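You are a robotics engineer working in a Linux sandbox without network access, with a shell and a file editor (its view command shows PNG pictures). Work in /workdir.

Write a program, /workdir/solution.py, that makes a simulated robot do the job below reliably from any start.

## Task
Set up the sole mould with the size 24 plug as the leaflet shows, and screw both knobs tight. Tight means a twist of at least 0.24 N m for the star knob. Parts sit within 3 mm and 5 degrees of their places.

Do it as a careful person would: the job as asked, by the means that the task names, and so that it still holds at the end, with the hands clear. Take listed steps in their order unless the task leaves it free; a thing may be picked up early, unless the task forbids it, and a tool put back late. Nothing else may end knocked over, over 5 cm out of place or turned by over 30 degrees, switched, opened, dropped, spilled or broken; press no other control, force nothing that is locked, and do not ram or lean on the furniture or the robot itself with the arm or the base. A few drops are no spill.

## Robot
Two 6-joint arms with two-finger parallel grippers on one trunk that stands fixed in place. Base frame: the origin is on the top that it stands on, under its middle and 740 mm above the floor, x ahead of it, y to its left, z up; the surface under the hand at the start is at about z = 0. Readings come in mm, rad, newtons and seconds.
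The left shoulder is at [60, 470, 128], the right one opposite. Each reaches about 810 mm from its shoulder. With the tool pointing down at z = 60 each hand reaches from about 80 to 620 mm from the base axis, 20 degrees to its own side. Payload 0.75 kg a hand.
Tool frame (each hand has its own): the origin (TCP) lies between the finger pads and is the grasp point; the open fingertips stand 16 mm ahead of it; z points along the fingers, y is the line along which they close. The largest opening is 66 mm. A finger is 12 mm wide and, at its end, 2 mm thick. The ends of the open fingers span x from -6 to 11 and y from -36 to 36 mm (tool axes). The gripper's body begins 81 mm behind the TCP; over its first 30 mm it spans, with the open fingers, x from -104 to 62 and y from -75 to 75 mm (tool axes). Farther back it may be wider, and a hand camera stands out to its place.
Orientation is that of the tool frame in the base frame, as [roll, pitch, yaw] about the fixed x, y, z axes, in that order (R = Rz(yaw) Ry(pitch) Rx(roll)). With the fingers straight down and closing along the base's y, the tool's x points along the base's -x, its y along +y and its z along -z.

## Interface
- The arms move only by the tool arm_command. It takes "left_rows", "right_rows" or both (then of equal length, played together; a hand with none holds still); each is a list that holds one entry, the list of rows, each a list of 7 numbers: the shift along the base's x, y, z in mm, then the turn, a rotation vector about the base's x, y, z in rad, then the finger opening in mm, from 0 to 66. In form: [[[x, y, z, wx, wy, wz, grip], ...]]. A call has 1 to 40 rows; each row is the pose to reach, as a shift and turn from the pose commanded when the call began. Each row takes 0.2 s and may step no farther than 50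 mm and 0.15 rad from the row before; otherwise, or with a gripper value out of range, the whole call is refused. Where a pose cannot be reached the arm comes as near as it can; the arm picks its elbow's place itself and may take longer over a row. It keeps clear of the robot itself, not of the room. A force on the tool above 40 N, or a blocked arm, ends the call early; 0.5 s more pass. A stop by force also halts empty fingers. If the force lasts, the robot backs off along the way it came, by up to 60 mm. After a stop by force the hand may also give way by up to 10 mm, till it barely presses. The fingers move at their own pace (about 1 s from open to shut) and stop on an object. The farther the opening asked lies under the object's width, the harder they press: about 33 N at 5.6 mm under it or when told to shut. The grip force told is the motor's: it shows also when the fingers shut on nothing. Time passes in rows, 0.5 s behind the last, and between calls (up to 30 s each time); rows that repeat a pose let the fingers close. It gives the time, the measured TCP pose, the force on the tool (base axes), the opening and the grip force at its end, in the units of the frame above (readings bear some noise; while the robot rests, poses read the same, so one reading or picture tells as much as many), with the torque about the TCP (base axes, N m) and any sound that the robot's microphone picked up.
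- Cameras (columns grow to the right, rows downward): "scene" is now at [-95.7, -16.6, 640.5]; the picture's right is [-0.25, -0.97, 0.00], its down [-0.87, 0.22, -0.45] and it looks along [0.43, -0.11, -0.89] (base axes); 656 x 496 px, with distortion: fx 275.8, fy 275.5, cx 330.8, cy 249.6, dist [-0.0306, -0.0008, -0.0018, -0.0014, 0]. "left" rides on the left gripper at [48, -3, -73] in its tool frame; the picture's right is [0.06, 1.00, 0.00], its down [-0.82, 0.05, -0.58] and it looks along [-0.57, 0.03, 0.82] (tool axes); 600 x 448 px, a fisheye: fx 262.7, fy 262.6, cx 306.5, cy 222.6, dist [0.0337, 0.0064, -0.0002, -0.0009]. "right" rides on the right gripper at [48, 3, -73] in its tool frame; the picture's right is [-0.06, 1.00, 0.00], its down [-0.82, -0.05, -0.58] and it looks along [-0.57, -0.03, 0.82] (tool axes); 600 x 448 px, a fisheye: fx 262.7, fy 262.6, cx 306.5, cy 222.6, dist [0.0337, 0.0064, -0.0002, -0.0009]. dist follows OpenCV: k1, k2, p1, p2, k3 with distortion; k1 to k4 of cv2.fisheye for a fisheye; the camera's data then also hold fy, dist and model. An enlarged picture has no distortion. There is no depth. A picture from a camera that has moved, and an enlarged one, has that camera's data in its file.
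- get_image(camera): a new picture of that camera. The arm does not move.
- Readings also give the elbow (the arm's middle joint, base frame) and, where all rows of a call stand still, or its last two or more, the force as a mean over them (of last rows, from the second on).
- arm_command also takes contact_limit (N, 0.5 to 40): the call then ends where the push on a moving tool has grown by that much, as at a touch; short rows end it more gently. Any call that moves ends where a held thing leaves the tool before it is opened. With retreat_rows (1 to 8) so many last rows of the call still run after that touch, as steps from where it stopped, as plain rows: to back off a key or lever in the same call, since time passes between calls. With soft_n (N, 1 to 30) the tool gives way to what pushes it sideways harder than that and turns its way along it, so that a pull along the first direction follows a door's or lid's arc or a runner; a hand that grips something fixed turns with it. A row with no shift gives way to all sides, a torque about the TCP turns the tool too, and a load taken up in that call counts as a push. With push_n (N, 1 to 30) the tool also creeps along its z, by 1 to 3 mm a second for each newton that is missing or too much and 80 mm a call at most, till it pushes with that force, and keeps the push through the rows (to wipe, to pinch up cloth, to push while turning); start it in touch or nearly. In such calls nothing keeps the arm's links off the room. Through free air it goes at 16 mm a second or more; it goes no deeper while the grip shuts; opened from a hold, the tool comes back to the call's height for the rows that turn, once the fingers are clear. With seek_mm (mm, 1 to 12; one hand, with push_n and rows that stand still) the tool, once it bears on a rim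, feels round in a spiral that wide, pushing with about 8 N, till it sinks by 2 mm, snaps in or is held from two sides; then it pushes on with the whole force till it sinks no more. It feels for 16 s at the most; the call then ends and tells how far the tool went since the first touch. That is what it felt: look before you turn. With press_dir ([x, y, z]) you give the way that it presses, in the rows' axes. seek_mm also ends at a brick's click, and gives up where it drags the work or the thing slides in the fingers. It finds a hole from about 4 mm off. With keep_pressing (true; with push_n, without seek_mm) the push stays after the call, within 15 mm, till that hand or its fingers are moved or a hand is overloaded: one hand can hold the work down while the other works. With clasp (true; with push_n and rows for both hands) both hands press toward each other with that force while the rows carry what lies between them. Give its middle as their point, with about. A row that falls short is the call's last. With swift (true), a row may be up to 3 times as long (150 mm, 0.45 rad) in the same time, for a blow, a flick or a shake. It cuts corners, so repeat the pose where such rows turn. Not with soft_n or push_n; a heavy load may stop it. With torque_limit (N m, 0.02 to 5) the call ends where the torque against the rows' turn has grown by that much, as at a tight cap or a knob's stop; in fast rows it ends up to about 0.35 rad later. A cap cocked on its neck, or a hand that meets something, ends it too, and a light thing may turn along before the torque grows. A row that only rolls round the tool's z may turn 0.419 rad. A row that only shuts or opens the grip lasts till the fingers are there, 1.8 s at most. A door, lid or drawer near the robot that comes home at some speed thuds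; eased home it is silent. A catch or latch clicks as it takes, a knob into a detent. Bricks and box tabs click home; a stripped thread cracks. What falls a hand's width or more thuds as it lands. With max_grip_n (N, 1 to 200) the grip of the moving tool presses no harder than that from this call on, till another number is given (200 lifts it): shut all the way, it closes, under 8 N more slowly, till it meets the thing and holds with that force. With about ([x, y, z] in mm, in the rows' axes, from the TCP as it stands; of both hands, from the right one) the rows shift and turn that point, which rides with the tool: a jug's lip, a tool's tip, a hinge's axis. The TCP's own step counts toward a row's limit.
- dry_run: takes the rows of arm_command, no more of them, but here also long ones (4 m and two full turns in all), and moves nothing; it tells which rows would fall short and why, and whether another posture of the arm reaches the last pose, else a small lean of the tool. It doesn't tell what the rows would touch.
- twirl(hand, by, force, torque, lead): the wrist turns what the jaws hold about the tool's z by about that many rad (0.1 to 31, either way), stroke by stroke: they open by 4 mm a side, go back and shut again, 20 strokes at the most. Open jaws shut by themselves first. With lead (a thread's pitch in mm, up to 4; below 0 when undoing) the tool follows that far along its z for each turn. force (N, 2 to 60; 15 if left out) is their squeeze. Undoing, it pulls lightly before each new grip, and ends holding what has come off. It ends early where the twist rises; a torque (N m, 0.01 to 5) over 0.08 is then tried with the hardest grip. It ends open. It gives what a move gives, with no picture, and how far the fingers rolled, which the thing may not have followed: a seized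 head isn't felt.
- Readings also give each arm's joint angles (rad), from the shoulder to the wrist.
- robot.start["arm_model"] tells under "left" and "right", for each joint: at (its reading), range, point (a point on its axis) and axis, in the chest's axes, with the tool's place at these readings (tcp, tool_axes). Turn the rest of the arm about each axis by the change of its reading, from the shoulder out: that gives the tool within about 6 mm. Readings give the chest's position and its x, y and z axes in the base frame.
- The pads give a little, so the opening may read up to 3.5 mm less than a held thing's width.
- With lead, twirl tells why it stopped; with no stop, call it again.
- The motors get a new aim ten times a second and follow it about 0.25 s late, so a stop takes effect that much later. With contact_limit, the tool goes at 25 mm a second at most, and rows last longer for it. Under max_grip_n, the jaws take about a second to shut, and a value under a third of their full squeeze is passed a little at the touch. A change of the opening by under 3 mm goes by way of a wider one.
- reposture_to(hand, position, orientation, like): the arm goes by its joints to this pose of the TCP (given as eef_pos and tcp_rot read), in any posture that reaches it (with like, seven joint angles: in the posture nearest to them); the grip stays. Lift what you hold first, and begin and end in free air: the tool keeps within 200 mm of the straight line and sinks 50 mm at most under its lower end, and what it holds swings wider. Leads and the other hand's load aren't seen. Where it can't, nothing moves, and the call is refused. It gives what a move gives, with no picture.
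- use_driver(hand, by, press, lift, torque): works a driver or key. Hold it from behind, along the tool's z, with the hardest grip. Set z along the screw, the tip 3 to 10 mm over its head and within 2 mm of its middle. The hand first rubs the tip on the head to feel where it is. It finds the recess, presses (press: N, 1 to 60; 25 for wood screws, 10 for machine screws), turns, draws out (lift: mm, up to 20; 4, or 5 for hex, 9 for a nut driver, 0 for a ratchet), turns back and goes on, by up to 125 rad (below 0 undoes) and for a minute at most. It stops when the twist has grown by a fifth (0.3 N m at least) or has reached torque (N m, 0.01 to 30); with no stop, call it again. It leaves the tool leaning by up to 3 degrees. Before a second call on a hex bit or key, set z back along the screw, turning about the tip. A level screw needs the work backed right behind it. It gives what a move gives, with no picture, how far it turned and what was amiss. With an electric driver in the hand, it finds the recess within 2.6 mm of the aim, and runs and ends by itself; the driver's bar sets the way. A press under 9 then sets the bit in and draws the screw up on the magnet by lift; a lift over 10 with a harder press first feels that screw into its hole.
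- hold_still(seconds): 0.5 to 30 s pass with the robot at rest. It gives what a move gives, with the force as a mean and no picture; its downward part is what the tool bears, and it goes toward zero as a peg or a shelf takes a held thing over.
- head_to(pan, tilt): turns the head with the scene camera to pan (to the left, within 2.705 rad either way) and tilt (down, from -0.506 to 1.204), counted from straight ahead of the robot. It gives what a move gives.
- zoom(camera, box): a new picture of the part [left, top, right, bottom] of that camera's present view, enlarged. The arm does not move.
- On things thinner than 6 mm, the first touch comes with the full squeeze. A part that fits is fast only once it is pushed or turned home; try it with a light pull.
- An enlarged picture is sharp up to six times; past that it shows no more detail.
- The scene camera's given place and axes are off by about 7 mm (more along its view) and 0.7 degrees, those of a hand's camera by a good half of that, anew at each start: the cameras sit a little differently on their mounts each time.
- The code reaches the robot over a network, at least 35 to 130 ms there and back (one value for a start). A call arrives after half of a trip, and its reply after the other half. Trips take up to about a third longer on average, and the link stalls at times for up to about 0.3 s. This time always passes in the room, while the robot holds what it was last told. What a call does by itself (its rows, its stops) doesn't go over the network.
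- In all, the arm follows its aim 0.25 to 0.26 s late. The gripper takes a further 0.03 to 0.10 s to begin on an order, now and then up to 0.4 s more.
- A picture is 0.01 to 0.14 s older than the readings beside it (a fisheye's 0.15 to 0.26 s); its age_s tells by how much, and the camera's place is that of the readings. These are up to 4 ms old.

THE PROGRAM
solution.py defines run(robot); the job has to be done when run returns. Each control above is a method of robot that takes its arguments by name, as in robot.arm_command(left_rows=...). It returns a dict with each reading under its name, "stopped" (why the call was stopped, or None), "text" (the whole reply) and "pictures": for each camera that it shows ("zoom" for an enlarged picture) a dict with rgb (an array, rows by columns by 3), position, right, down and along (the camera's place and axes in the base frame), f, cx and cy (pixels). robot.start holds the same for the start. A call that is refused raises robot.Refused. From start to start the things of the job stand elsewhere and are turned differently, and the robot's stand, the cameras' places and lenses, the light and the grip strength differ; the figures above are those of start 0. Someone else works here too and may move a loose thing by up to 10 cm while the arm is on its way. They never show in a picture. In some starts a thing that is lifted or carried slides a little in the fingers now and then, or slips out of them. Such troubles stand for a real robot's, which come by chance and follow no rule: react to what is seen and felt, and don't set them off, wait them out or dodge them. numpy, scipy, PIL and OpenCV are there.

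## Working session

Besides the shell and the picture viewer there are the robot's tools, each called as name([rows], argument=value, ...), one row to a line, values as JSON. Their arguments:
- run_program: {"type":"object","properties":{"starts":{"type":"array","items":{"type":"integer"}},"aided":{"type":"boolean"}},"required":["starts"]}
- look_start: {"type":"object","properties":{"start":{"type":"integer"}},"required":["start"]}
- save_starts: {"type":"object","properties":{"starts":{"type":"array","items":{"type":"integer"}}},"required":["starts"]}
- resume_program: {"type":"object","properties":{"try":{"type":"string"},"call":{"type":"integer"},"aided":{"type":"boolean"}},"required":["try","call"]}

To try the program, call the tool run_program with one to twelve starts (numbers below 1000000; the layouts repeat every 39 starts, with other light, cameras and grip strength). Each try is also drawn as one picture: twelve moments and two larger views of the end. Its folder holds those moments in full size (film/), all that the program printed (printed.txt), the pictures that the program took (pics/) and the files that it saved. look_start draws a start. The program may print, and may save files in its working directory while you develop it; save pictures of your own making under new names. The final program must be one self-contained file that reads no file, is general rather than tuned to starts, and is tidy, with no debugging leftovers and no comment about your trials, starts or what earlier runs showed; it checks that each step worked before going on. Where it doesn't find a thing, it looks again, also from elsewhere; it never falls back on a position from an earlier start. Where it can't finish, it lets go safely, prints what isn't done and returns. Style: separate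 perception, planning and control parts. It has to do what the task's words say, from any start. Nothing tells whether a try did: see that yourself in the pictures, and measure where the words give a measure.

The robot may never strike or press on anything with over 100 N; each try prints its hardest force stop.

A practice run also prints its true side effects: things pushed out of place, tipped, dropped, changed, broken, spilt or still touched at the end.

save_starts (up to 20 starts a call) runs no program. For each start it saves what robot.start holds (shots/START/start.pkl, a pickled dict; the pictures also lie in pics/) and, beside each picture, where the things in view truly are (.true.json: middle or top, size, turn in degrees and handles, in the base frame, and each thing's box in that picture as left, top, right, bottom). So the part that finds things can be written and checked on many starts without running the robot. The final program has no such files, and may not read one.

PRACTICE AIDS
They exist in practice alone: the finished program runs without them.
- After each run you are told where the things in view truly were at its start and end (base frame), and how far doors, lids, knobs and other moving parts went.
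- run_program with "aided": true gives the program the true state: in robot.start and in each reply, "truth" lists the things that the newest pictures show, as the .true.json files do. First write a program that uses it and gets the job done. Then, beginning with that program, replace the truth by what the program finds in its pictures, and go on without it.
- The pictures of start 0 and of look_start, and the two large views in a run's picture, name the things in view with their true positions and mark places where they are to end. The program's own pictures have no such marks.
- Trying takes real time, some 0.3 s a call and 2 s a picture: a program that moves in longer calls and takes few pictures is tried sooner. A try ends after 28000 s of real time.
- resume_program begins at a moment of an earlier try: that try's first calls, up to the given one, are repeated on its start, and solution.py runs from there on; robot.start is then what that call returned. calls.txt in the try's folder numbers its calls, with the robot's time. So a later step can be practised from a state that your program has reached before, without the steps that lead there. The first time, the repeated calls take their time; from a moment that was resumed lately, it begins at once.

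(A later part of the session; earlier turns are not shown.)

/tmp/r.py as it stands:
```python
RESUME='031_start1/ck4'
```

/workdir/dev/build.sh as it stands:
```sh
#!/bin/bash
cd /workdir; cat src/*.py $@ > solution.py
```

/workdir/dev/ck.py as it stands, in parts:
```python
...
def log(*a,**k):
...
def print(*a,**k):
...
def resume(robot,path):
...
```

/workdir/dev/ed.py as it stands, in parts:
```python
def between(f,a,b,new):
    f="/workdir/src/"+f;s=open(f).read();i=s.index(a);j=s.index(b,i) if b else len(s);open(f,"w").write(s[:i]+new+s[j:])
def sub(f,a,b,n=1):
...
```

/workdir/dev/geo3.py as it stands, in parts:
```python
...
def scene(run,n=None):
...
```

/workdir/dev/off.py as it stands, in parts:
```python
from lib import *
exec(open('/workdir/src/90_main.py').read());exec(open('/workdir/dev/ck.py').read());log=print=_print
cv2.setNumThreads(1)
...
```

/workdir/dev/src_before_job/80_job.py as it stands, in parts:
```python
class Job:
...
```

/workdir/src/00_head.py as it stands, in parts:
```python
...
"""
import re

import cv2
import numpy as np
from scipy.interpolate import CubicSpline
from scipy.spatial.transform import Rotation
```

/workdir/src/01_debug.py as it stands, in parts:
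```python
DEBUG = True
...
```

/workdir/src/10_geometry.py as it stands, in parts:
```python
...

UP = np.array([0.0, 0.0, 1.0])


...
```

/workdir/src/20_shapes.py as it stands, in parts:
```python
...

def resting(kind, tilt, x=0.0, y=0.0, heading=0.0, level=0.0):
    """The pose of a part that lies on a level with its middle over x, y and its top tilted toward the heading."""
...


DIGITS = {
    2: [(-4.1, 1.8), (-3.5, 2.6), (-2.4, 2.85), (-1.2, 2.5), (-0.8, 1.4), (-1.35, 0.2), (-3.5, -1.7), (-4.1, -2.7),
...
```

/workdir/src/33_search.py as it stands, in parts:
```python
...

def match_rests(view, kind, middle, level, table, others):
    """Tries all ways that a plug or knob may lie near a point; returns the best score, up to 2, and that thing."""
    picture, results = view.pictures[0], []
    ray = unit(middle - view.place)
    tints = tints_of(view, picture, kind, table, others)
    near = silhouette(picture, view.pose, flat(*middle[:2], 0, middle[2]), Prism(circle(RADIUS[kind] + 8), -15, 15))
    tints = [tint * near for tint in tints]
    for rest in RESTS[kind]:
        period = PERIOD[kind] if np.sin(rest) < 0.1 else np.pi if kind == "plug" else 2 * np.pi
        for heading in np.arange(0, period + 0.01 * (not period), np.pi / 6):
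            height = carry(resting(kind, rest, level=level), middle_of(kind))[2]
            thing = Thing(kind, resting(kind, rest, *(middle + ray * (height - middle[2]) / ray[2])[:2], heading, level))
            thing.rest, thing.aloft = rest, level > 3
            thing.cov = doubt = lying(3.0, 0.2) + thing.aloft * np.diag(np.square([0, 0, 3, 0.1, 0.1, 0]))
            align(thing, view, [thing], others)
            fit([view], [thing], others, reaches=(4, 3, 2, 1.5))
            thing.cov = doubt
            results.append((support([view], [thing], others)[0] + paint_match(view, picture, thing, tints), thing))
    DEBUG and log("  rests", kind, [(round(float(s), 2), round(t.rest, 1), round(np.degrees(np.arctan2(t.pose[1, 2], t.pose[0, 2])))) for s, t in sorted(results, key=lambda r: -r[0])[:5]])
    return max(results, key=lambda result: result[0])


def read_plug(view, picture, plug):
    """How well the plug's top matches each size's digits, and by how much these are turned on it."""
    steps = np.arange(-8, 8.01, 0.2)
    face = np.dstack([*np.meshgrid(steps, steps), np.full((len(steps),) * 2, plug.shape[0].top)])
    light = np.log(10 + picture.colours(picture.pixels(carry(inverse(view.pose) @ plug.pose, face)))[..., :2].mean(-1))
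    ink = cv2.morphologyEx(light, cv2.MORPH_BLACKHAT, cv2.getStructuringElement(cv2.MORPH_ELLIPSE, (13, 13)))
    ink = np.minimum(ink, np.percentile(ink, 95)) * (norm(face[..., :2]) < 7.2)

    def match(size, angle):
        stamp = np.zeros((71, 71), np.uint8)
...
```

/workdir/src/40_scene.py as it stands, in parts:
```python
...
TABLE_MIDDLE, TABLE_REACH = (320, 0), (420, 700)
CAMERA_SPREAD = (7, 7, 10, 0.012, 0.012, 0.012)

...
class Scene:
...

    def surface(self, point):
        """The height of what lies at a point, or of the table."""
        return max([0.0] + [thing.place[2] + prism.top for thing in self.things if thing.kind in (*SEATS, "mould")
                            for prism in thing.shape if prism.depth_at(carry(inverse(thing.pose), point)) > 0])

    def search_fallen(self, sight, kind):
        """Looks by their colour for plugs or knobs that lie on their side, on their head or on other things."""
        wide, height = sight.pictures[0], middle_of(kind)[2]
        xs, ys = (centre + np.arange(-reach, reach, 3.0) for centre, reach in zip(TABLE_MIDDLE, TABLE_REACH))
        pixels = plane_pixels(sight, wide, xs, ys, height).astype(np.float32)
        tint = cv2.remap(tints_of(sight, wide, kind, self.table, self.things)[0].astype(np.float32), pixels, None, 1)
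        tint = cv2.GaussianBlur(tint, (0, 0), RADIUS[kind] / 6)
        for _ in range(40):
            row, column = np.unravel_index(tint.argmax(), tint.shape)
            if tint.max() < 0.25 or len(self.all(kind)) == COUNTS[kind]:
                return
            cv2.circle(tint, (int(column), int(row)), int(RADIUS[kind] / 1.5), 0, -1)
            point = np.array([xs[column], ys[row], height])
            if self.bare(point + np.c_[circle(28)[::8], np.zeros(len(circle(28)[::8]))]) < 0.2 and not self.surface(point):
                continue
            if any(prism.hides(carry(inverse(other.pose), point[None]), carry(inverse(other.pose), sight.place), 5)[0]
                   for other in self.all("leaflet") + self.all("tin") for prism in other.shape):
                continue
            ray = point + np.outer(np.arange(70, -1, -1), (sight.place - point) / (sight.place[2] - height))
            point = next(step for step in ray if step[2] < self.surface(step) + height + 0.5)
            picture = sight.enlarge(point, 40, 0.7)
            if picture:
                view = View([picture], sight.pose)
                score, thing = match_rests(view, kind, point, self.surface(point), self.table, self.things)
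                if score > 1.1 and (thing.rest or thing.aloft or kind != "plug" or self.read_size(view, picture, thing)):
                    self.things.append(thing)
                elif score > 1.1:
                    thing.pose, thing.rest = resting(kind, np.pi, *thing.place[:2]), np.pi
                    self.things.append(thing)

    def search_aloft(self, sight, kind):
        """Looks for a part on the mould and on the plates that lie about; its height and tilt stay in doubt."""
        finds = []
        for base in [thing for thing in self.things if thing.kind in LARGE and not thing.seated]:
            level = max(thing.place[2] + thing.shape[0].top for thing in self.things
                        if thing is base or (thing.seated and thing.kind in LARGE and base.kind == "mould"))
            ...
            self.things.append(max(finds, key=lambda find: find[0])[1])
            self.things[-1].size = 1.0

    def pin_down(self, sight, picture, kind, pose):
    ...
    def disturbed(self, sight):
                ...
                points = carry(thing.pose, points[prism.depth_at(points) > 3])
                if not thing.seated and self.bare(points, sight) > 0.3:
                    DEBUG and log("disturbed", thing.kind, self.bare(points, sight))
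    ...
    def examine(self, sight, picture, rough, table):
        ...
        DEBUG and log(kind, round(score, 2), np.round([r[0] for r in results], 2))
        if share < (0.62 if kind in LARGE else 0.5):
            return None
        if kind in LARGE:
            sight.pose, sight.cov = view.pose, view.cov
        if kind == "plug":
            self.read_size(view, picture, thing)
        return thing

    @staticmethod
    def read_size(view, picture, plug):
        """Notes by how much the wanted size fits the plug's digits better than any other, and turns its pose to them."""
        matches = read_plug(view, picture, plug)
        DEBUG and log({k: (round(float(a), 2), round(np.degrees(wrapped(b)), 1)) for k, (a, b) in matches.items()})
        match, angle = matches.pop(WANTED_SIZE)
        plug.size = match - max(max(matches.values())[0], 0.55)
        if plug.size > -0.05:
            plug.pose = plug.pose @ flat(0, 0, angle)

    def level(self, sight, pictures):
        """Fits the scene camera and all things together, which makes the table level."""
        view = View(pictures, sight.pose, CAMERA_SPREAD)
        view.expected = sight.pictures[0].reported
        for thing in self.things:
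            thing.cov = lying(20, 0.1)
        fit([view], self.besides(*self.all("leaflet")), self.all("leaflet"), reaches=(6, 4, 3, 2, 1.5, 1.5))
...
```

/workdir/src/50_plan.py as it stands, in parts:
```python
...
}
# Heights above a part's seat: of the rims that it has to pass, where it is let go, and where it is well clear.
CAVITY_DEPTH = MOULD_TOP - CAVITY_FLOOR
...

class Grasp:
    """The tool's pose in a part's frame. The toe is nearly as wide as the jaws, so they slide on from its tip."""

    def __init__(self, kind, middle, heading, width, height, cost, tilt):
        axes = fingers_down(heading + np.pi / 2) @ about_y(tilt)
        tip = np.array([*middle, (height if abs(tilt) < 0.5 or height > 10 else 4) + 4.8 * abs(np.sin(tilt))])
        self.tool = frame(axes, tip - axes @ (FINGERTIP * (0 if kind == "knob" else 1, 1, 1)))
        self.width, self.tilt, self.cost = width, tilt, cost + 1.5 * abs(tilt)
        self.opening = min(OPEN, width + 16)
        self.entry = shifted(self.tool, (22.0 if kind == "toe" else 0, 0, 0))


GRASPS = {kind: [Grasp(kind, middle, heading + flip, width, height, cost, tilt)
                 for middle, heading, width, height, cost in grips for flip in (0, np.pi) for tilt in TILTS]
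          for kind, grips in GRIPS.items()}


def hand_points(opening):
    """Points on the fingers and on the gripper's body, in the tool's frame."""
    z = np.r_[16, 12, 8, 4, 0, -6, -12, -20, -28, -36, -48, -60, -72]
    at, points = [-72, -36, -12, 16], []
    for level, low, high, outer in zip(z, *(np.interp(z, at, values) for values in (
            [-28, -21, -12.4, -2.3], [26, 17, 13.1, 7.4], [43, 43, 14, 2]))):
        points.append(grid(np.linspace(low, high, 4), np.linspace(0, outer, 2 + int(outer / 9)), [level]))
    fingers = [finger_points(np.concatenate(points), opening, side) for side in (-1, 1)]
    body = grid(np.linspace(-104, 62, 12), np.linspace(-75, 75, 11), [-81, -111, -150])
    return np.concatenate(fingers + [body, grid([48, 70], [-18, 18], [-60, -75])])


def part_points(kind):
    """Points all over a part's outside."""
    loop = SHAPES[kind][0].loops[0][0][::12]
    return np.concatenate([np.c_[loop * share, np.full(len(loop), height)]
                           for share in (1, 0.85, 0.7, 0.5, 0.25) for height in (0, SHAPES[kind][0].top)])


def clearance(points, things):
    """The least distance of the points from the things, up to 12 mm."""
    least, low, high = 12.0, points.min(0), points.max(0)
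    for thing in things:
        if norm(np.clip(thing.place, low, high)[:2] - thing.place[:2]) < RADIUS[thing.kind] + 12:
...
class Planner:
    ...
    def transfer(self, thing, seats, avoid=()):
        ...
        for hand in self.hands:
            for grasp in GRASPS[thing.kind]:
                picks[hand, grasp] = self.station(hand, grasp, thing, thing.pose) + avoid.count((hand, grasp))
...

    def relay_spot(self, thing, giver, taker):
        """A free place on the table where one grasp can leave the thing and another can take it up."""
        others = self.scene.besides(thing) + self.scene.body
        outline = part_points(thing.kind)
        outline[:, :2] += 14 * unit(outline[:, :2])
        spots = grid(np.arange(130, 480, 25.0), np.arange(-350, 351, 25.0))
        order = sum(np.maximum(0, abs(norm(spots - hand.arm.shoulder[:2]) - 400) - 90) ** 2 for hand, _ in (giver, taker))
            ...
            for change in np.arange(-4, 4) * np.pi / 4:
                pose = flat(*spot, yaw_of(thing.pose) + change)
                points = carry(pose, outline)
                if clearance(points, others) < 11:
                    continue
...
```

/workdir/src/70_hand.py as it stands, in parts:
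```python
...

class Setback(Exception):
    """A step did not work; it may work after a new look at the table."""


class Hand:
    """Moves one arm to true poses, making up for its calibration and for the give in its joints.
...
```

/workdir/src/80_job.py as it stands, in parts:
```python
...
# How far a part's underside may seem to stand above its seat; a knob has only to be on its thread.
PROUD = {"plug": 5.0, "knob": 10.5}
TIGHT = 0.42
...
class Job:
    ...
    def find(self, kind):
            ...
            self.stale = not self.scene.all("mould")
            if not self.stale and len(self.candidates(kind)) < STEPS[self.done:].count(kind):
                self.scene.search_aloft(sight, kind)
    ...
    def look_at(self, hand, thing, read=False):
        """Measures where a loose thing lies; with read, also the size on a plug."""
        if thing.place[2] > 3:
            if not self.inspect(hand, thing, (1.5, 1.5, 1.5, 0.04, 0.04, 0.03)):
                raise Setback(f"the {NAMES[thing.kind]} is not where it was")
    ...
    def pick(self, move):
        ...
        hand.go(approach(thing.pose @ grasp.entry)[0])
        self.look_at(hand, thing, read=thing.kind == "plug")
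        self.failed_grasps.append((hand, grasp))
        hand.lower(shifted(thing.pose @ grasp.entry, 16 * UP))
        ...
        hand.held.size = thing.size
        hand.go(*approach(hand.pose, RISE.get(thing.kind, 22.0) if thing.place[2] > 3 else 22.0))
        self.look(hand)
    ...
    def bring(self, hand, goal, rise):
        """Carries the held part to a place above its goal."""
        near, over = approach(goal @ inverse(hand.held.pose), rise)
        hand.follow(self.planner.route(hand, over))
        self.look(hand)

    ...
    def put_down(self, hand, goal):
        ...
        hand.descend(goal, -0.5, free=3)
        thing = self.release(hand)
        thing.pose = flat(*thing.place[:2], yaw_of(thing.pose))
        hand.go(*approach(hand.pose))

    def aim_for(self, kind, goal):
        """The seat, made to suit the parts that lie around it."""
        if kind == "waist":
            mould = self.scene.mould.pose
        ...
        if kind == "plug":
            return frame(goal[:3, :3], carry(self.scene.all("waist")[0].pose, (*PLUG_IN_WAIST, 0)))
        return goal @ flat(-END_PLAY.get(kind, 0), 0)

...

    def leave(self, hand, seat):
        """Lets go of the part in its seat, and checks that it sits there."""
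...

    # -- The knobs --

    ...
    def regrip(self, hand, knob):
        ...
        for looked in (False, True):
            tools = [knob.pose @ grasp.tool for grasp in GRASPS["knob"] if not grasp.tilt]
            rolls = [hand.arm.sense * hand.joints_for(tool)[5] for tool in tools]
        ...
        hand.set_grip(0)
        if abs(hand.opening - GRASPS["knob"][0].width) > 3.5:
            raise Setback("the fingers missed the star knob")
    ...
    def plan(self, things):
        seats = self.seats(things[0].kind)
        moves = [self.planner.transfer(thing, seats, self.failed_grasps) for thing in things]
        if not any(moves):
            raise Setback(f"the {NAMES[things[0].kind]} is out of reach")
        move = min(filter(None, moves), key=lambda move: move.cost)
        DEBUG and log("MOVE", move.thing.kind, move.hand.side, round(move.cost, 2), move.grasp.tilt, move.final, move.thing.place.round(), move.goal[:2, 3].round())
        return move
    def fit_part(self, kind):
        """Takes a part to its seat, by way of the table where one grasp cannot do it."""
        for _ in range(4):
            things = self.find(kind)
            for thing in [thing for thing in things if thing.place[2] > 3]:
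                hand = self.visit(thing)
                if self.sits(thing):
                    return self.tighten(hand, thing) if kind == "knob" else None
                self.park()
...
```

View /workdir/tmp/a.png

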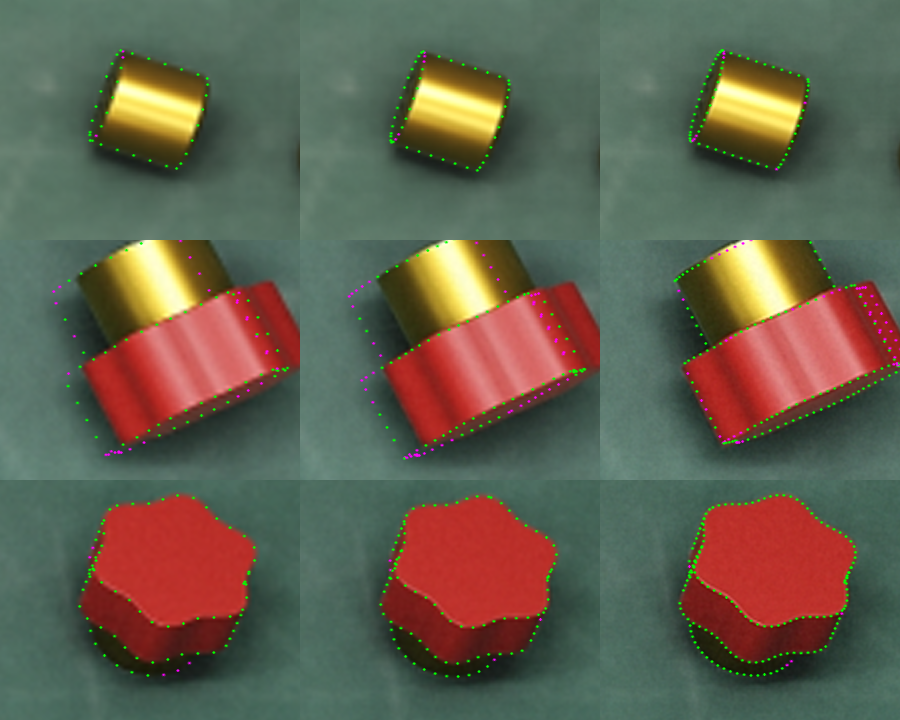

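```bash
cd /workdir; cat > /tmp/e3.py <<'E'
import sys;sys.path.insert(0,'/workdir/dev')
from ed import sub,between
between('33_search.py','def match_rests','def read_plug','''def match_rests(view, kind, middle, level, table, others):
    """Tries all ways that a plug or knob may lie near a point of an enlarged picture.

    Returns the best score, up to 2, and the thing lying that way.
    """
    picture, results = view.pictures[0], []
    tints = tints_of(view, picture, kind, table, others)
    rows, columns = np.indices(picture.usable.shape)
    pixel, reach = picture.pixels(carry(inverse(view.pose), middle)), picture.focal[0] / norm(middle - view.place)
    for _ in range(4):
        near = np.hypot(columns - pixel[0], rows - pixel[1]) < 1.6 * RADIUS[kind] * reach
        weights = sum(tints) * near + 1e-9 * near
        pixel = np.array([np.sum(columns * weights), np.sum(rows * weights)]) / max(weights.sum(), 1e-9)
    ray = view.pose[:3, :3] @ np.r_[(pixel - picture.centre) / picture.focal, 1]
    for rest in RESTS[kind]:
        period = PERIOD[kind] if np.sin(rest) < 0.1 else np.pi if kind == "plug" else 2 * np.pi
        height = carry(resting(kind, rest, level=level), middle_of(kind))[2]
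        x, y, _ = view.place + ray * (height - view.place[2]) / ray[2]
        for heading in np.arange(0, max(period, 0.1) - 0.01, np.pi / 6):
            thing = Thing(kind, resting(kind, rest, x, y, heading, level))
            thing.rest, thing.aloft = rest, level > 3
            thing.cov = lying(2.0, 0.2) + thing.aloft * np.diag(np.square([2, 2, 5, 0.1, 0.1, 0]))
            align(thing, view, [thing], others)
            fit([view], [thing], others, reaches=(4, 3, 2, 1.5))
            paint = paint_match(view, picture, thing, [tint * near for tint in tints])
            results.append((support([view], [thing], others)[0] + paint, thing))
    DEBUG and log("  rests", kind, [(round(float(s), 2), round(t.rest, 1), round(np.degrees(np.arctan2(t.pose[1, 2], t.pose[0, 2])))) for s, t in sorted(results, key=lambda r: -r[0])[:5]])
    return max(results, key=lambda result: result[0])


''')
sub('33_search.py','steps = np.arange(-8, 8.01, 0.2)','steps = np.arange(-8.6, 8.61, 0.2)')
between('40_scene.py','    def surface(','    def search_aloft','''    def surface(self, point):
        """The height of what lies around a point, or of the table."""
        around = point + grid([-8, 0, 8], [-8, 0, 8], [0])
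        return max([0.0] + [thing.place[2] + prism.top for thing in self.things if thing.kind in (*SEATS, "mould")
                            for prism in thing.shape[:2 if thing.kind == "mould" else 1] if thing.kind != "plug"
                            and prism.depth_at(carry(inverse(thing.pose), around)).max() > 0])

    @property
    def hole(self):
        """The pose of a plug in the waist insert."""
        return frame(self.mould.pose[:3, :3], carry(self.all("waist")[0].pose, (*PLUG_IN_WAIST, 0)))

    def patches(self, sight, kind):
        """Yields the points at which the scene camera sees the colour of a plug or knob that is not known yet."""
        picture, height = sight.pictures[0], middle_of(kind)[2]
        xs, ys = (centre + np.arange(-reach, reach, 3.0) for centre, reach in zip(TABLE_MIDDLE, TABLE_REACH))
        tint = tints_of(sight, picture, kind, self.table, self.things)[0].astype(np.float32)
        tint = cv2.remap(tint, plane_pixels(sight, picture, xs, ys, height).astype(np.float32), None, cv2.INTER_LINEAR)
        tint = cv2.GaussianBlur(tint, (0, 0), RADIUS[kind] / 6)
        while tint.max() > 0.25:
            row, column = np.unravel_index(tint.argmax(), tint.shape)
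            cv2.circle(tint, (int(column), int(row)), int(RADIUS[kind] / 1.5), 0, -1)
            point = np.array([xs[column], ys[row], height])
            ray = point + np.outer(np.arange(70, -1, -1), (sight.place - point) / (sight.place[2] - height))
            hidden = any(prism.hides(*np.split(carry(inverse(other.pose), [point, sight.place]), 2)[:1],
                                     carry(inverse(other.pose), sight.place), 5)[0]
                         for other in self.all("leaflet") + self.all("tin") for prism in other.shape)
            on_table = self.surface(point) or self.bare(point + grid([-25, 25], [-25, 0, 25], [0])) > 0.2
            if on_table and not hidden:
                yield next(step for step in ray if step[2] < self.surface(step) + height + 0.5)

    def search_fallen(self, sight, kind):
        """Looks for plugs or knobs that lie on their side, on their head or on other things."""
        for _, point in zip(range(6), self.patches(sight, kind)):
            if len(self.all(kind)) == COUNTS[kind]:
                break
            if kind == "plug" and any(waist.seated for waist in self.all("waist")) and norm(
                    np.cross(self.hole[:3, 3] + 15 * UP - point, unit(point - sight.place))) < 8:
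                self.things.append(Thing(kind, self.hole))
                self.things[-1].aloft, self.things[-1].size = True, 0.0
                continue
            picture = sight.enlarge(point, 40, 0.6)
            thing = picture and self.identify(View([picture], sight.pose), kind, point, self.things)
            self.things += [thing] if thing else []

    def identify(self, view, kind, middle, others):
        """The plug or knob near a point of an enlarged picture, whichever way it lies; None if there is none."""
        score, thing = match_rests(view, kind, middle, self.surface(middle), self.table, others)
        if score < 1.1:
            return None
        if kind == "plug":
            # Its ends look alike but for the digits: suppose that the end in view bears them, then check.
            for _ in range(2):
                facing = carry(inverse(thing.pose), view.place)[2] > middle_of(kind)[2]
                if not facing or max(read_plug(view, view.pictures[0], thing).values())[0] < LEGIBLE:
                    thing.pose = thing.pose @ frame(about_z(-np.pi / 3) @ about_y(np.pi), 2 * middle_of(kind))
                    thing.rest = np.pi - thing.rest
                if facing:
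                    break
            thing.size = 0.0
            if not thing.rest:
                self.read_size(view, view.pictures[0], thing)
        return thing

''')
sub('40_scene.py','''            hidden = any(prism.hides(*np.split(carry(inverse(other.pose), [point, sight.place]), 2)[:1],
                                     carry(inverse(other.pose), sight.place), 5)[0]
''','''            hidden = any(prism.hides(carry(inverse(other.pose), [point]), carry(inverse(other.pose), sight.place), 5)[0]
''')
sub('40_scene.py','CAMERA_SPREAD = ','LEGIBLE = 0.55\nCAMERA_SPREAD = ')
sub('40_scene.py','''        if share < (0.62 if kind in LARGE else 0.5):
            return None
''','''        if share < (0.8 if kind in RESTS else 0.62 if kind in LARGE else 0.5):
            return None
''')
sub('40_scene.py','''        if kind == "plug":
            self.read_size(view, picture, thing)
        return thing
''','''        return thing if kind != "plug" or self.read_size(view, picture, thing) else None
''')
between('40_scene.py','    def read_size','    def level','''    def read_size(view, picture, plug):
        """Tells whether a plug's digits are legible.

        Notes by how much the wanted size fits them better than any other, and turns the plug's pose to them.
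        """
        matches = read_plug(view, picture, plug)
        DEBUG and log({k: (round(float(a), 2), round(float(np.degrees(wrapped(b))), 1)) for k, (a, b) in matches.items()})
        match, angle = matches.pop(WANTED_SIZE)
        rival = max(matches.values())[0]
        plug.size = match - max(rival, LEGIBLE)
        if plug.size > -0.05:
            plug.pose = plug.pose @ flat(0, 0, angle)
        return max(match, rival) > LEGIBLE

''')
sub('40_scene.py','''            self.things[-1].size = 1.0
''','''            self.things[-1].aloft = True
''')
sub('40_scene.py','''Looks for a part on the mould and on the plates''','''Looks for an insert or a plate on the mould and on the plates''')
sub('40_scene.py','''that lie about; its height and tilt stay in doubt."""''','''that lie about."""''')
sub('40_scene.py','if not thing.seated and self.bare(points, sight) > 0.3:','if not thing.seated and (thing.rest or self.bare(points, sight) > 0.3):')

# planning
between('50_plan.py','class Grasp:','def hand_points','''class Grasp:
    """The tool's pose in a part's frame, and the stance in which that part is set down on the table."""

    def __init__(self, tool, width, tilt, cost, stance=np.eye(4)):
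        self.tool = self.entry = tool
        self.width, self.tilt, self.cost, self.stance = width, tilt, cost + 1.5 * abs(tilt), stance
        self.opening = min(OPEN, width + 16)


def upright_grasps(kind):
    for (middle, heading, width, height, cost), flip, tilt in product(GRIPS[kind], (0, np.pi), TILTS):
        axes = fingers_down(heading + flip + np.pi / 2) @ about_y(tilt)
        tip = np.array([*middle, (height if abs(tilt) < 0.5 or height > 10 else 4) + 4.8 * abs(np.sin(tilt))])
        grasp = Grasp(frame(axes, tip - axes @ (FINGERTIP * (0 if kind == "knob" else 1, 1, 1))), width, tilt, cost)
        if kind == "toe":
            # It is nearly as wide as the jaws open, so they slide on from its tip.
            grasp.entry = shifted(grasp.tool, (22, 0, 0))
        yield grasp


def fallen_grasps(kind, rest):
    """Grasps that carry a fallen part as it lies, and slanting ones that swing it over till it tips up."""
    pose = resting(kind, rest)
    lines = ([(heading + np.pi / 6, width, GRIP_HEIGHT[kind]) for _, heading, width, _, _ in GRIPS[kind]] if rest > 3
             else [(np.pi / 2, 2 * RADIUS[kind], GRIP_HEIGHT[kind])])
    if rest == np.pi / 2:
        lines.append((0.0, 2 * middle_of(kind)[2], middle_of(kind)[2]))
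    for (heading, width, height), flip, tilt in product(lines, (0, np.pi), TILTS):
        axes = fingers_down(heading + flip + np.pi / 2) @ about_y(tilt)
        tip = carry(pose, height * UP) + (2 + RADIUS[kind] / 4) * axes[:, 2]
        tip[2] = max(tip[2], 2.8 + 4.8 * abs(np.sin(tilt)))
        tool = inverse(pose) @ frame(axes, tip - axes @ FINGERTIP)
        yield Grasp(tool, width, tilt, 7.0, pose)
        swung = turn(-np.sign(tilt) * min(SWING, rest) * axes[:, 1]) @ pose[:3, :3]
        if abs(tilt) > 0.5 and tilt_of(swung) < rest - 1.1:
            yield Grasp(tool, width, tilt, 0.0, grounded(kind, swung))


GRASPS = {(kind, rest): list(fallen_grasps(kind, rest) if rest else upright_grasps(kind))
          for kind in GRIPS for rest in RESTS.get(kind, (0.0,))}


''')
sub('50_plan.py','# Heights above a part\'s seat','GRIP_HEIGHT = {"plug": 7.7, "knob": 19.7}\nSWING = 1.27\n# Heights above a part\'s seat')
sub('00_head.py','import re\n','import re\nfrom itertools import product\n')
between('20_shapes.py','def resting','DIGITS = ','''def grounded(kind, axes):
    """The pose with these axes in which a part touches the table, its middle over the origin."""
    lowest = min((prism.loops[0][0] @ axes[2, :2]).min() + height * axes[2, 2]
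                 for prism in SHAPES[kind] for height in (prism.bottom, prism.top))
    return frame(axes, (*-(axes @ middle_of(kind))[:2], -lowest))


def resting(kind, tilt):
    """The pose of a part that lies at the origin with its top tilted toward x."""
    return grounded(kind, about_y(tilt) @ about_z(np.pi / 6 if tilt else 0))


''')
sub('33_search.py','height = carry(resting(kind, rest, level=level), middle_of(kind))[2]','height = level + carry(resting(kind, rest), middle_of(kind))[2]')
sub('33_search.py','resting(kind, rest, x, y, heading, level)','flat(x, y, heading, level) @ resting(kind, rest)')
sub('40_scene.py','''                    thing.pose = thing.pose @ frame(about_z(-np.pi / 3) @ about_y(np.pi), 2 * middle_of(kind))
                    thing.rest = np.pi - thing.rest
''','''                    base, thing.rest = thing.pose @ inverse(resting(kind, thing.rest)), np.pi - thing.rest
                    thing.pose = base @ flat(0, 0, np.pi) @ resting(kind, thing.rest)
''')
sub('50_plan.py','for grasp in GRASPS[thing.kind]:','for grasp in GRASPS[thing.kind, 0]:')
sub('50_plan.py','''    def relay_spot(''','''    def righting(self, thing, avoid=()):
        """The best next move that brings a fallen thing toward standing again, or None."""
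        grasps = GRASPS[thing.kind, thing.rest]
        swings = [grasp for grasp in grasps if tilt_of(grasp.stance) < thing.rest - 0.5]
        costs = {key: self.station(*key, thing, thing.pose) + avoid.count(key) for key in product(self.hands, grasps)}
        for (hand, grasp), cost in sorted(costs.items(), key=lambda option: option[1]):
            if cost < np.inf and self.allowed(hand, grasp, thing.pose):
                goal = self.relay_spot(thing, (hand, grasp), (hand, grasp if grasp in swings else swings[0]))
                if goal is not None:
                    return Move(cost, thing, hand, grasp, goal, False)
        return None

    def relay_spot(''')
sub('50_plan.py','''        outline = part_points(thing.kind)
        outline[:, :2] += 14 * unit(outline[:, :2])
''','''        stance = giver[1].stance
        outline = carry(stance, part_points(thing.kind))
        outline[:, :2] += (25 if tilt_of(stance) else 14) * unit(outline[:, :2])
        heading = yaw_of(thing.pose @ giver[1].tool @ frame(about_z(np.pi / 2))) - yaw_of(
            stance @ giver[1].tool @ frame(about_z(np.pi / 2)))
''')
sub('50_plan.py','''                pose = flat(*spot, yaw_of(thing.pose) + change)
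                points = carry(pose, outline)
''','''                base = flat(*spot, heading + change)
                pose, points = base @ stance, carry(base, outline)
''')
sub('50_plan.py','''        heading = yaw_of(thing.pose @ giver[1].tool @ frame(about_z(np.pi / 2))) - yaw_of(
            stance @ giver[1].tool @ frame(about_z(np.pi / 2)))
''','''        closing = giver[1].tool @ flat(0, 0, np.pi / 2)
        heading = yaw_of(thing.pose @ closing) - yaw_of(stance @ closing)
''')

# job
sub('80_job.py','if not self.stale and len(self.candidates(kind)) < STEPS[self.done:].count(kind):','if not self.stale and kind not in RESTS and not self.candidates(kind):')
sub('80_job.py','''        if thing.place[2] > 3:
            if not self.inspect''','''        if thing.aloft:
            if not self.inspect''')
sub('80_job.py','''        self.look_at(hand, thing, read=thing.kind == "plug")
''','''        self.look_at(hand, thing, read=thing.kind == "plug" and not thing.rest)
''')
sub('80_job.py','if thing.place[2] > 3 else 22.0','if thing.aloft else 22.0')
sub('80_job.py','''        near, over = approach(goal @ inverse(hand.held.pose), rise)
        hand.follow(self.planner.route(hand, over))
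''','''        hand.follow(self.planner.route(hand, approach(goal @ inverse(hand.held.pose), rise)[1]))
''')
sub('80_job.py','''        thing = self.release(hand)
        thing.pose = flat(*thing.place[:2], yaw_of(thing.pose))
        hand.go(*approach(hand.pose))
''','''        thing = self.release(hand)
        if tilt_of(goal) or hand.grasp not in GRASPS[thing.kind, 0]:
            self.stale = True
        else:
            thing.pose = flat(*thing.place[:2], yaw_of(thing.pose))
        hand.go(*approach(hand.pose))
''')
sub('80_job.py','''        if tilt_of(goal) or hand.grasp not in GRASPS[thing.kind, 0]:
            self.stale = True
        else:
''','''        self.stale = self.stale or hand.grasp not in GRASPS[thing.kind, 0]
        if not self.stale:
''')
sub('80_job.py','''            return frame(goal[:3, :3], carry(self.scene.all("waist")[0].pose, (*PLUG_IN_WAIST, 0)))
''','''            return self.scene.hole
''')
sub('80_job.py','PROUD = {"plug": 5.0, "knob": 10.5}','PROUD = {"plug": 0.0, "knob": 10.5}')
between('80_job.py','    def leave(','    # -- The knobs','''    def plug_sits(self, sight, plug):
        """Notes and tells whether the plug's digits show flush with the waist insert."""
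        flush = Thing("plug", self.scene.hole)
        self.scene.read_size(sight, sight.pictures[-1], flush)
        if flush.size > 0:
            plug.pose, plug.seated = flush.pose, True
        return plug.seated

    def close_up(self, hand, thing):
        """A sight with an enlarged picture of a thing whose pose is in doubt."""
        sight = hand.eye.take(hand.joints, hand.opening, (thing.middle + 5 * UP, RADIUS[thing.kind] + 20))
        self.loosen()
        hand.eye.settle(sight, self.scene.besides(thing), [thing])
        return sight

    def leave(self, hand, seat):
        """Lets go of the part in its seat, and checks that it sits there."""
        thing = self.release(hand)
        thing.pose = flat(*thing.place[:2], yaw_of(thing.pose), seat[2, 3])
        hand.go(*approach(hand.pose, 16.0))
        if not (self.plug_sits(self.close_up(hand, thing), thing) if thing.kind == "plug" else
                self.inspect(hand, thing, (0.8, 0.8, 1.2, 0.02, 0.02, 0.015)) and self.sits(thing)):
            raise Setback(f"the {NAMES[thing.kind]} does not sit in its place")

    def visit(self, thing):
        """Has a hand look closely at a part that has fallen or lies on something; returns that hand."""
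        hand, tool = self.planner.viewpoint(thing)
        self.wake(hand)
        hand.grip = OPEN
        hand.follow(self.planner.route(hand, tool))
        if thing.kind not in RESTS:
            if not self.inspect(hand, thing, thing.cov):
                raise Setback(f"the {NAMES[thing.kind]} is not where it seemed")
            return hand
        sight = self.close_up(hand, thing)
        if thing.kind == "plug" and thing.aloft and self.plug_sits(sight, thing):
            return hand
        found = self.scene.identify(View(sight.pictures[1:], sight.pose), thing.kind, thing.middle, self.scene.besides(thing))
        if not found:
            raise Setback(f"the {NAMES[thing.kind]} is not where it seemed")
        thing.pose, thing.rest, thing.aloft, thing.size = found.pose, found.rest, found.aloft, found.size
        return hand

''')
sub('50_plan.py','''    def relay_spot(''','''    def viewpoint(self, thing):
        """A hand, and its pose for a close look at a thing; at a plug that lies, from one of its ends."""
        options = []
        for hand, heading, tilt in product(self.hands, np.arange(12) * np.pi / 6, TILTS[:9]):
            axes = fingers_down(heading) @ about_y(tilt)
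            above = carry(thing.pose, [middle_of(thing.kind), (0, 0, thing.shape[-1].top)])
            tool = frame(axes, above[above[:, 2].argmax()] + 15 * UP - 55 * axes[:, 2])
            end_on = abs(unit(carry(tool, hand.eye.nominal[:3, 3]) - thing.middle) @ thing.pose[:3, 2])
            options.append((self.strain(hand, tool) + abs(tilt) + 4 * max(0, 0.6 - end_on), hand, tool))
        for cost, hand, tool in sorted(options, key=lambda option: option[0]):
            points = carry(tool, hand_points(OPEN))
            if cost < np.inf and min(clearance(points, self.scene.things + self.scene.body), self.room(points)) > 8:
                if hand.can_reach([shifted(tool, 60 * UP), tool]):
                    return hand, tool
        raise Setback(f"the {thing.kind} is out of sight")

    def relay_spot(''')
sub('80_job.py','for grasp in GRASPS["knob"] if not grasp.tilt]','for grasp in GRASPS["knob", 0] if not grasp.tilt]')
sub('80_job.py','GRASPS["knob"][0].width','GRASPS["knob", 0][0].width')
sub('80_job.py','''        moves = [self.planner.transfer(thing, seats, self.failed_grasps) for thing in things]
''','''        moves = [self.planner.righting(thing, self.failed_grasps) if thing.rest else
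                 self.planner.transfer(thing, seats, self.failed_grasps) for thing in things]
''')
sub('80_job.py','''        for _ in range(4):
            things = self.find(kind)
            for thing in [thing for thing in things if thing.place[2] > 3]:
                hand = self.visit(thing)
                if self.sits(thing):
''','''        for _ in range(7):
            things = self.find(kind)
            for thing in [thing for thing in things if thing.aloft or thing.rest][:1]:
                hand = self.visit(thing)
                if thing.seated or not thing.rest and self.sits(thing):
''')
sub('80_job.py','move.grasp.tilt, move.final,','move.grasp.tilt, round(move.thing.rest, 1), round(tilt_of(move.goal), 1), move.final,')
sub('70_hand.py','''class Setback(Exception):
    """A step did not work; it may work after a new look at the table."""


''','')
sub('10_geometry.py','''UP = np.array([0.0, 0.0, 1.0])
''','''UP = np.array([0.0, 0.0, 1.0])
''')
sub('00_head.py','import Rotation\n','''import Rotation


class Setback(Exception):
    """A step did not work; it may work after a new look at the table."""

''')
E
python3 /tmp/e3.py; cat >> dev/ck.py <<'E'
_load=load
def load(path,robot):
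    j=_load(path,robot)
    for t in j.scene.things:
        for k,v in (('aloft',False),('rest',0.0),('tight',False)): t.__dict__.setdefault(k,v)
    return j
E
cd dev; export OMP_NUM_THREADS=1 OPENBLAS_NUM_THREADS=1; python3 t1.py; cat > t2.py <<'E'
from off import *
for k,g in GRASPS.items():
    if k[1]: print(k,len(g),[(x.tilt,round(tilt_of(x.stance),2),round(x.width,1),(x.stance@x.tool)[:3,3].round(),(x.stance@x.tool)[2,2].round(2)) for x in g if x.cost<5][:4])
E
python3 t2.py
```

```text
  rests plug [(1.75, 1.6, 68), (1.75, 1.6, 68), (1.52, 1.6, 156), (1.41, 1.6, -18), (1.39, 3.1, -131)]
0.3344383239746094 [ 256.2  -245.71    8.8 ]
  rests plug [(1.71, 1.6, 68), (1.71, 1.6, 68), (1.36, 1.6, 158), (1.32, 1.6, -19), (1.31, 3.1, -135)]
0.47714900970458984 [ 256.03 -245.7     8.8 ]
  rests plug [(1.68, 1.6, 68), (1.67, 1.6, 68), (1.22, 1.6, 157), (1.22, 3.1, -131), (1.21, 1.6, 65)]
0.8200564384460449 [ 256.05 -245.74    8.8 ]
  rests knob [(1.74, 1.6, -160), (1.73, 1.6, -160), (0.98, 1.2, -155), (0.97, 0.0, 101), (0.95, 1.6, -144)]
1.1361558437347412 [  52.57 -211.43   16.36]
  rests knob [(1.67, 1.6, -160), (1.66, 1.6, -160), (0.89, 1.2, -155), (0.81, 1.2, 167), (0.81, 1.6, -138)]
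1.554180383682251 [  52.55 -211.41   16.36]
  rests knob [(1.55, 1.6, -160), (1.54, 1.6, -160), (0.83, 1.2, -155), (0.75, 1.2, 167), (0.73, 0.0, -160)]
3.915106773376465 [  52.52 -211.4    16.36]
  rests knob [(1.85, 0.0, 112), (1.85, 0.0, -88), (1.27, 1.2, 124), (1.19, 1.2, 104), (1.19, 1.2, -152)]
1.853687047958374 [ 363.52 -221.04   13.25]
  rests knob [(1.89, 0.0, 90), (1.89, 0.0, 128), (1.19, 1.2, 126), (1.16, 1.2, 151), (1.07, 1.2, -153)]
2.5406737327575684 [ 363.52 -221.06   13.25]
  rests knob [(1.91, 0.0, 122), (1.91, 0.0, 84), (1.12, 1.2, 127), (1.05, 1.2, 152), (1.04, 1.2, 171)]
4.078104734420776 [ 363.54 -221.09   13.25]
('plug', 1.5707963267948966) 48 [(0.65, np.float64(0.3), np.float64(17.6), array([-5.,  0., 21.]), np.float64(-0.81)), (0.85, np.float64(0.3), np.float64(17.6), array([-3., -0., 22.]), np.float64(-0.91)), (-0.65, np.float64(0.3), np.float64(17.6), array([-9.,  0., 18.]), np.float64(-0.81)), (-0.85, np.float64(0.3), np.float64(17.6), array([-7.,  0., 20.]), np.float64(-0.91))]
('plug', 3.141592653589793) 270 [(0.65, np.float64(1.87), 17.8, array([-3.,  5., 22.]), np.float64(-0.81)), (-0.65, np.float64(1.87), 17.8, array([ 5., -9., 19.]), np.float64(-0.81)), (0.85, np.float64(1.87), 17.8, array([-2.,  3., 23.]), np.float64(-0.91)), (-0.85, np.float64(1.87), 17.8, array([ 4., -7., 21.]), np.float64(-0.91))]
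('knob', 1.21) 26 [(0.65, np.float64(0.0), np.float64(36.1), array([-3.,  0., 29.]), np.float64(-0.85)), (0.85, np.float64(0.0), np.float64(36.1), array([-1.,  0., 29.]), np.float64(-0.94)), (-0.65, np.float64(0.0), np.float64(36.1), array([-7.,  0., 26.]), np.float64(-0.85)), (-0.85, np.float64(0.0), np.float64(36.1), array([-6.,  0., 28.]), np.float64(-0.94))]
('knob', 1.5707963267948966) 48 [(0.65, np.float64(0.3), np.float64(36.1), array([-2.,  0., 32.]), np.float64(-0.81)), (0.85, np.float64(0.3), np.float64(36.1), array([ 0.,  0., 32.]), np.float64(-0.91)), (-0.65, np.float64(0.3), np.float64(36.1), array([-6.,  0., 29.]), np.float64(-0.81)), (-0.85, np.float64(0.3), np.float64(36.1), array([-4.,  0., 30.]), np.float64(-0.91))]
('knob', 3.141592653589793) 90 [(0.65, np.float64(1.87), 34.5, array([-1.,  1., 30.]), np.float64(-0.81)), (-0.65, np.float64(1.87), 34.5, array([ 5., -3., 27.]), np.float64(-0.81)), (0.85, np.float64(1.87), 34.5, array([ 1., -0., 30.]), np.float64(-0.91)), (-0.85, np.float64(1.87), 34.5, array([ 3., -2., 28.]), np.float64(-0.91))]
```

```bash
cd /workdir; cat > dev/rs.py <<'E'
def run(robot):
    j=resume(robot,RESUME)
    if CALL:
        j.robot.n=CALL;j.stale=True
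        for h in j.hands: h.take(robot.start);h.command=h.command_for(h.joints);h.parked=None;h.grip=min(66,max(h.opening,30))
    if STOP: globals()['STEPS']=STEPS[:STOP]
    j.work();j.park()
E
cat > dev/rs.sh <<'E'
#!/bin/bash
# rs.sh 031_start1/ck4 [call] [stop] [extra files]
cd /workdir; echo "RESUME='$1';CALL=${2:-0};STOP=${3:-0}" > /tmp/r.py; dev/build.sh dev/ck.py /tmp/r.py ${@:4} dev/rs.py; grep -h "CHECKPOINT $(basename $1) " runs/$(dirname $1)/*.txt | head -1
E
dev/rs.sh 035_start5/ck3 177 4
```

```text
 143 CHECKPOINT ck3 143 150.2 real 205
```

resume_program(try="035_start5", call=177, aided=true)

```text
start 5: the program ran to its end; ended at 392 s after 187 calls; force stops 0; side effects: none; picture: runs/036_start5/film.png
truly, at the start (base frame, mm): heel insert middle [165.0, 14.0, 8.0], turned 140.0 degrees; waist insert middle [302.0, 319.0, 8.0], turned -2.0 degrees; toe insert middle [240.0, 517.0, 8.0], turned -157.0 degrees; size plug middle [254.0, -201.0, 8.0], turned -30.0 degrees; ring plate middle [500.0, 368.0, 7.0], turned -10.0 degrees; top plate middle [457.0, -343.0, 22.0], turned 119.0 degrees; star knob middle [110.0, -129.0, 14.0], turned -53.0 degrees; star knob middle [150.0, -331.0, 14.0], turned 159.0 degrees; size plug middle [310.0, -310.0, 8.0], turned -90.0 degrees; size plug middle [255.0, -280.0, 8.0], turned -90.0 degrees; sealed wax tin middle [645.0, -370.0, 30.0], turned -78.0 degrees
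truly, at the end (base frame, mm): heel insert middle [364.0, 83.0, 26.0], turned -90.0 degrees; waist insert middle [364.0, 39.0, 26.0], turned -90.0 degrees; toe insert middle [365.0, -14.0, 26.0], turned -90.0 degrees; size plug middle [365.0, 40.0, 26.0], turned -92.0 degrees; ring plate middle [500.0, 368.0, 7.0], turned -10.0 degrees; top plate middle [457.0, -343.0, 22.0], turned 119.0 degrees; star knob middle [110.0, -129.0, 14.0], turned -53.0 degrees; star knob middle [150.0, -331.0, 14.0], turned 159.0 degrees; size plug middle [310.0, -310.0, 8.0], turned -90.0 degrees; size plug middle [255.0, -280.0, 8.0], turned -90.0 degrees; sealed wax tin middle [645.0, -370.0, 30.0], turned -78.0 degrees
 215 Setback: the size 24 plug is not where it seemed
```

```bash
cd /workdir; grep -v "^ *[0-9]* \(ring\|top\|knob\|tin\|plug\) [01]" runs/036_start5/log.txt | grep -v "hover\|held" | cut -c1-190
```

```text
 189 {23: (0.97, -90.3), 24: (0.77, -95.7), 25: (0.88, -91.7)}
 190 {23: (0.89, -90.5), 24: (0.74, -87.5), 25: (0.97, -91.9)}
 193 {23: (0.18, 152.9), 24: (0.13, 143.9), 25: (0.16, 155.8)}
 194 {23: (0.43, -143.0), 24: (0.48, 38.0), 25: (0.45, -145.0)}
 199   rests plug [(1.73, 1.6, 68), (1.72, 1.6, 69), (1.46, 1.6, 156), (1.4, 1.6, -20), (1.36, 3.1, 93)]
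 204 mount right 0.97 [ 7.7  0.  -4.5]
 205   settle 1 [-9.2 -1.   0.6  2.5  0.3  0.2] mould 0.83/120 heel 0.99/16 toe 0.96/45 waist 0.94/60 top 0.89/71
 208   settle 1 [ 0.1 -0.  -0.5  0.1  0.1  0. ] mould 0.82/272 heel 0.97/50 toe 0.99/39 waist 0.94/85 knob 0.91/33 plug 0.93/28 plug 0.90/32
 211   settle 1 [ 0.3 -1.1 -0.4 -0.3  0.1  0.1] mould 0.75/258 toe 0.98/38 knob 0.95/59
 215   settle 1 [-4.1 -0.  -0.3 -0.1 -0.2  0.1] mould 0.78/260 heel 0.77/27 toe 0.91/45 waist 0.90/45 top 0.83/131 knob 0.91/76 plug 0.84/76 plug 0.90/42
 215   rests plug [(0.0, 1.6, 150), (0.0, 0.0, 0), (0.0, 1.6, 0), (0.0, 1.6, 30), (0.0, 1.6, 60)]
 215 Setback: the size 24 plug is not where it seemed
 227 {23: (0.97, -89.8), 24: (0.76, -95.2), 25: (0.88, -91.3)}
 228 {23: (0.89, -90.6), 24: (0.73, -87.4), 25: (0.97, -91.9)}
 231 {23: (0.2, 143.3), 24: (0.15, 143.4), 25: (0.15, 133.7)}
 232 {23: (0.42, -143.1), 24: (0.48, 36.9), 25: (0.44, -145.1)}
 237   rests plug [(1.77, 1.6, 63), (1.4, 1.6, 67), (1.31, 1.6, 151), (1.22, 1.6, -18), (1.2, 1.6, 44)]
 242   settle 1 [-0.1 -0.3 -0.3  0.  -0.1  0.2] mould 0.72/159 heel 0.80/32 toe 0.94/49 waist 0.91/53 knob 0.90/78
 242   rests plug [(1.71, 1.6, 64), (1.7, 1.6, 63), (1.65, 1.6, 59), (1.22, 0.0, 89), (1.15, 3.1, -178)]
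 244 MOVE plug right 3.52 0 1.6 1.6 False [ 287. -169.    9.] [ 232. -157.]
 247   settle 1 [ 0.6  0.2  0.1 -0.3 -0.1 -0. ] mould 0.79/123 heel 0.99/37 toe 0.96/80 waist 0.94/61 knob 0.93/29 knob 0.90/64 plug 0.91/38 plug 0.89/25 plug 0.83/41
 249   settle 1 [ 0.4 -0.1  0.  -0.  -0.1  0. ] mould 0.81/89 toe 0.97/48 waist 0.95/29 knob 0.93/30 knob 0.87/28 plug 0.92/41 plug 0.79/51
 252   at [ 0.2 -0.   0.4  0.1 -0.2 -0.2]
 253   gripped 15.1 15.4 26.5
 255   settle 1 [ 0.  -0.2 -0.1 -0.1 -0.   0. ] mould 0.77/135 heel 0.97/37 toe 0.96/81 waist 0.94/61 knob 0.91/64 plug 0.92/38 plug 0.82/22
 258   settle 1 [ 0.3 -0.   0.1  0.1 -0.  -0.1] mould 0.99/26 plug 0.92/37 plug 0.95/33
 261   settle 1 [ 0.4  0.2  0.9  0.1 -0.1 -0.1] plug 0.93/41
 262     descend 4.1 [-0.8 -0.9  2.7 -0.4  0.3  0. ] 1.1
 263     descend -0.5 [-0.4 -0.4  1.  -0.2  0.2  0. ] 7.0
 276 {23: (0.97, -90.3), 24: (0.77, -95.7), 25: (0.88, -91.7)}
 277 {23: (0.89, -90.3), 24: (0.74, -87.0), 25: (0.97, -91.7)}
 280 {23: (0.19, 132.5), 24: (0.14, 137.5), 25: (0.14, 131.2)}
 281 {23: (0.42, -143.0), 24: (0.48, 36.1), 25: (0.44, -145.1)}
 286   rests plug [(1.77, 1.6, 107), (1.77, 1.6, 108), (1.28, 1.6, 10), (1.24, 1.6, -7), (1.19, 1.6, 165)]
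 291   settle 1 [-1.1 -0.  -1.  -0.   0.   0. ] mould 0.86/44 top 0.82/16 knob 0.97/91 knob 0.97/59 plug 0.94/30 plug 0.93/29
 291   rests plug [(1.8, 1.6, 108), (1.8, 1.6, 108), (1.67, 1.6, 111), (1.36, 3.1, -179), (1.32, 0.0, -55)]
 293 MOVE plug right 0.52 0.65 1.6 0.3 False [ 231. -157.    9.] [ 231. -152.]
 296   settle 1 [-0.4 -0.2  0.1 -0.1  0.2 -0.2] mould 0.78/98 top 0.89/58 knob 0.83/35 plug 0.94/25 plug 0.91/52
 298   settle 1 [-0.5  0.3  0.  -0.   0.   0.1] mould 0.92/48 top 0.91/41 knob 0.77/23 plug 0.77/68
 301   at [-1.   0.6 -0.4 -0.1  0.   0.1]
 302   gripped 16.6 17.6 26.0
 304   settle 1 [-0.  -0.1 -0.3 -0.   0.1 -0. ] mould 0.80/104 toe 0.98/22 top 0.93/53 knob 0.96/16 knob 0.86/32 plug 0.96/23
 308   settle 1 [ 0.  -0.5 -0.  -0.  -0.1 -0. ] mould 0.73/201 toe 0.88/60 waist 0.91/41 knob 0.88/87
 311   settle 1 [ 0.3 -0.   0.2  0.  -0.1  0. ] mould 0.89/134 toe 0.93/21 top 0.01/77 knob 0.82/58
 312     descend 4.1 [-0.6 -1.2  3.1 -0.3 -0.1  0.1] 1.1
 313     descend -0.5 [-1.5 -0.3 -0.5 -0.1  0.2  0.2] 3.7
 325 {23: (0.76, -60.4), 24: (0.97, -64.9), 25: (0.74, -68.8)}
 326 {23: (0.97, -90.2), 24: (0.76, -95.6), 25: (0.88, -91.6)}
 327 {23: (0.89, -90.5), 24: (0.74, -87.3), 25: (0.97, -91.9)}
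 328 MOVE plug right 0.45 -0.3 0.0 0.0 True [ 230. -152.   -0.] [360.  37.]
 331   settle 1 [-0.3  0.2 -0.1 -0.   0.1  0. ] mould 0.83/112 knob 0.93/71 plug 0.95/52
 334   settle 1 [-0.1 -0.4 -0.  -0.   0.   0. ] mould 0.82/72 knob 0.89/32 plug 0.76/167
 334 {23: (0.75, 4.3), 24: (0.95, -0.2), 25: (0.73, -3.2)}
 337   at [-0.7  0.2 -0.9 -0.1  0.1  0.2]
 338   gripped 16.6 17.8 25.8
 340   settle 1 [-0.1 -0.1 -0.2 -0.1 -0.   0.1] mould 0.85/127 toe 0.96/16 knob 0.92/74
 343   settle 1 [ 0.  -0.6 -0.8  0.1 -0.   0. ] mould 0.70/156 heel 0.98/21 toe 0.87/97 waist 0.95/98 ring 0.90/100
 346 {23: (0.75, 3.7), 24: (0.95, 0.3), 25: (0.73, -2.7)}
 346   settle 1 [ 0.  -0.  -0.2  0.  -0.   0. ] mould 0.61/102 heel 0.97/55 toe 0.94/112 waist 0.90/139 ring 0.96/106
 349   settle 1 [ 1.  -0.1  2.5  0.2 -0.3 -0.1] mould 0.64/103 heel 0.96/16 toe 0.96/120 waist 0.98/90 ring 0.96/104
 354   settle 1 [-0.2  0.3  1.   0.1 -0.1  0. ] mould 0.62/99 heel 0.98/16 toe 0.94/110 waist 0.98/95 ring 0.96/103
 357   settle 1 [ 0.2 -0.2  0.  -0.  -0.  -0. ] mould 0.62/95 heel 0.97/17 toe 0.96/165 waist 0.99/73 ring 0.95/104
 357   rim 15.7 low 13.4 high 13.8 [ 1.   0.8 13.6  1.2 -0.4 -0.2] 3.4
 358   down [ 0.3 -0.2 13.5  0.6 -0.2  0.3] 2.9
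 362   settle 1 [-0.1  0.1 -1.1  0.1  0.1 -0. ] mould 0.71/156 heel 0.95/137 toe 0.88/148 waist 0.90/323 ring 0.91/121
 362 {23: (0.75, 2.0), 24: (0.95, -2.2), 25: (0.72, -5.1)}
 362 Done: size 24 plug
 362 CHECKPOINT ck4 362 387.5 real 440
```

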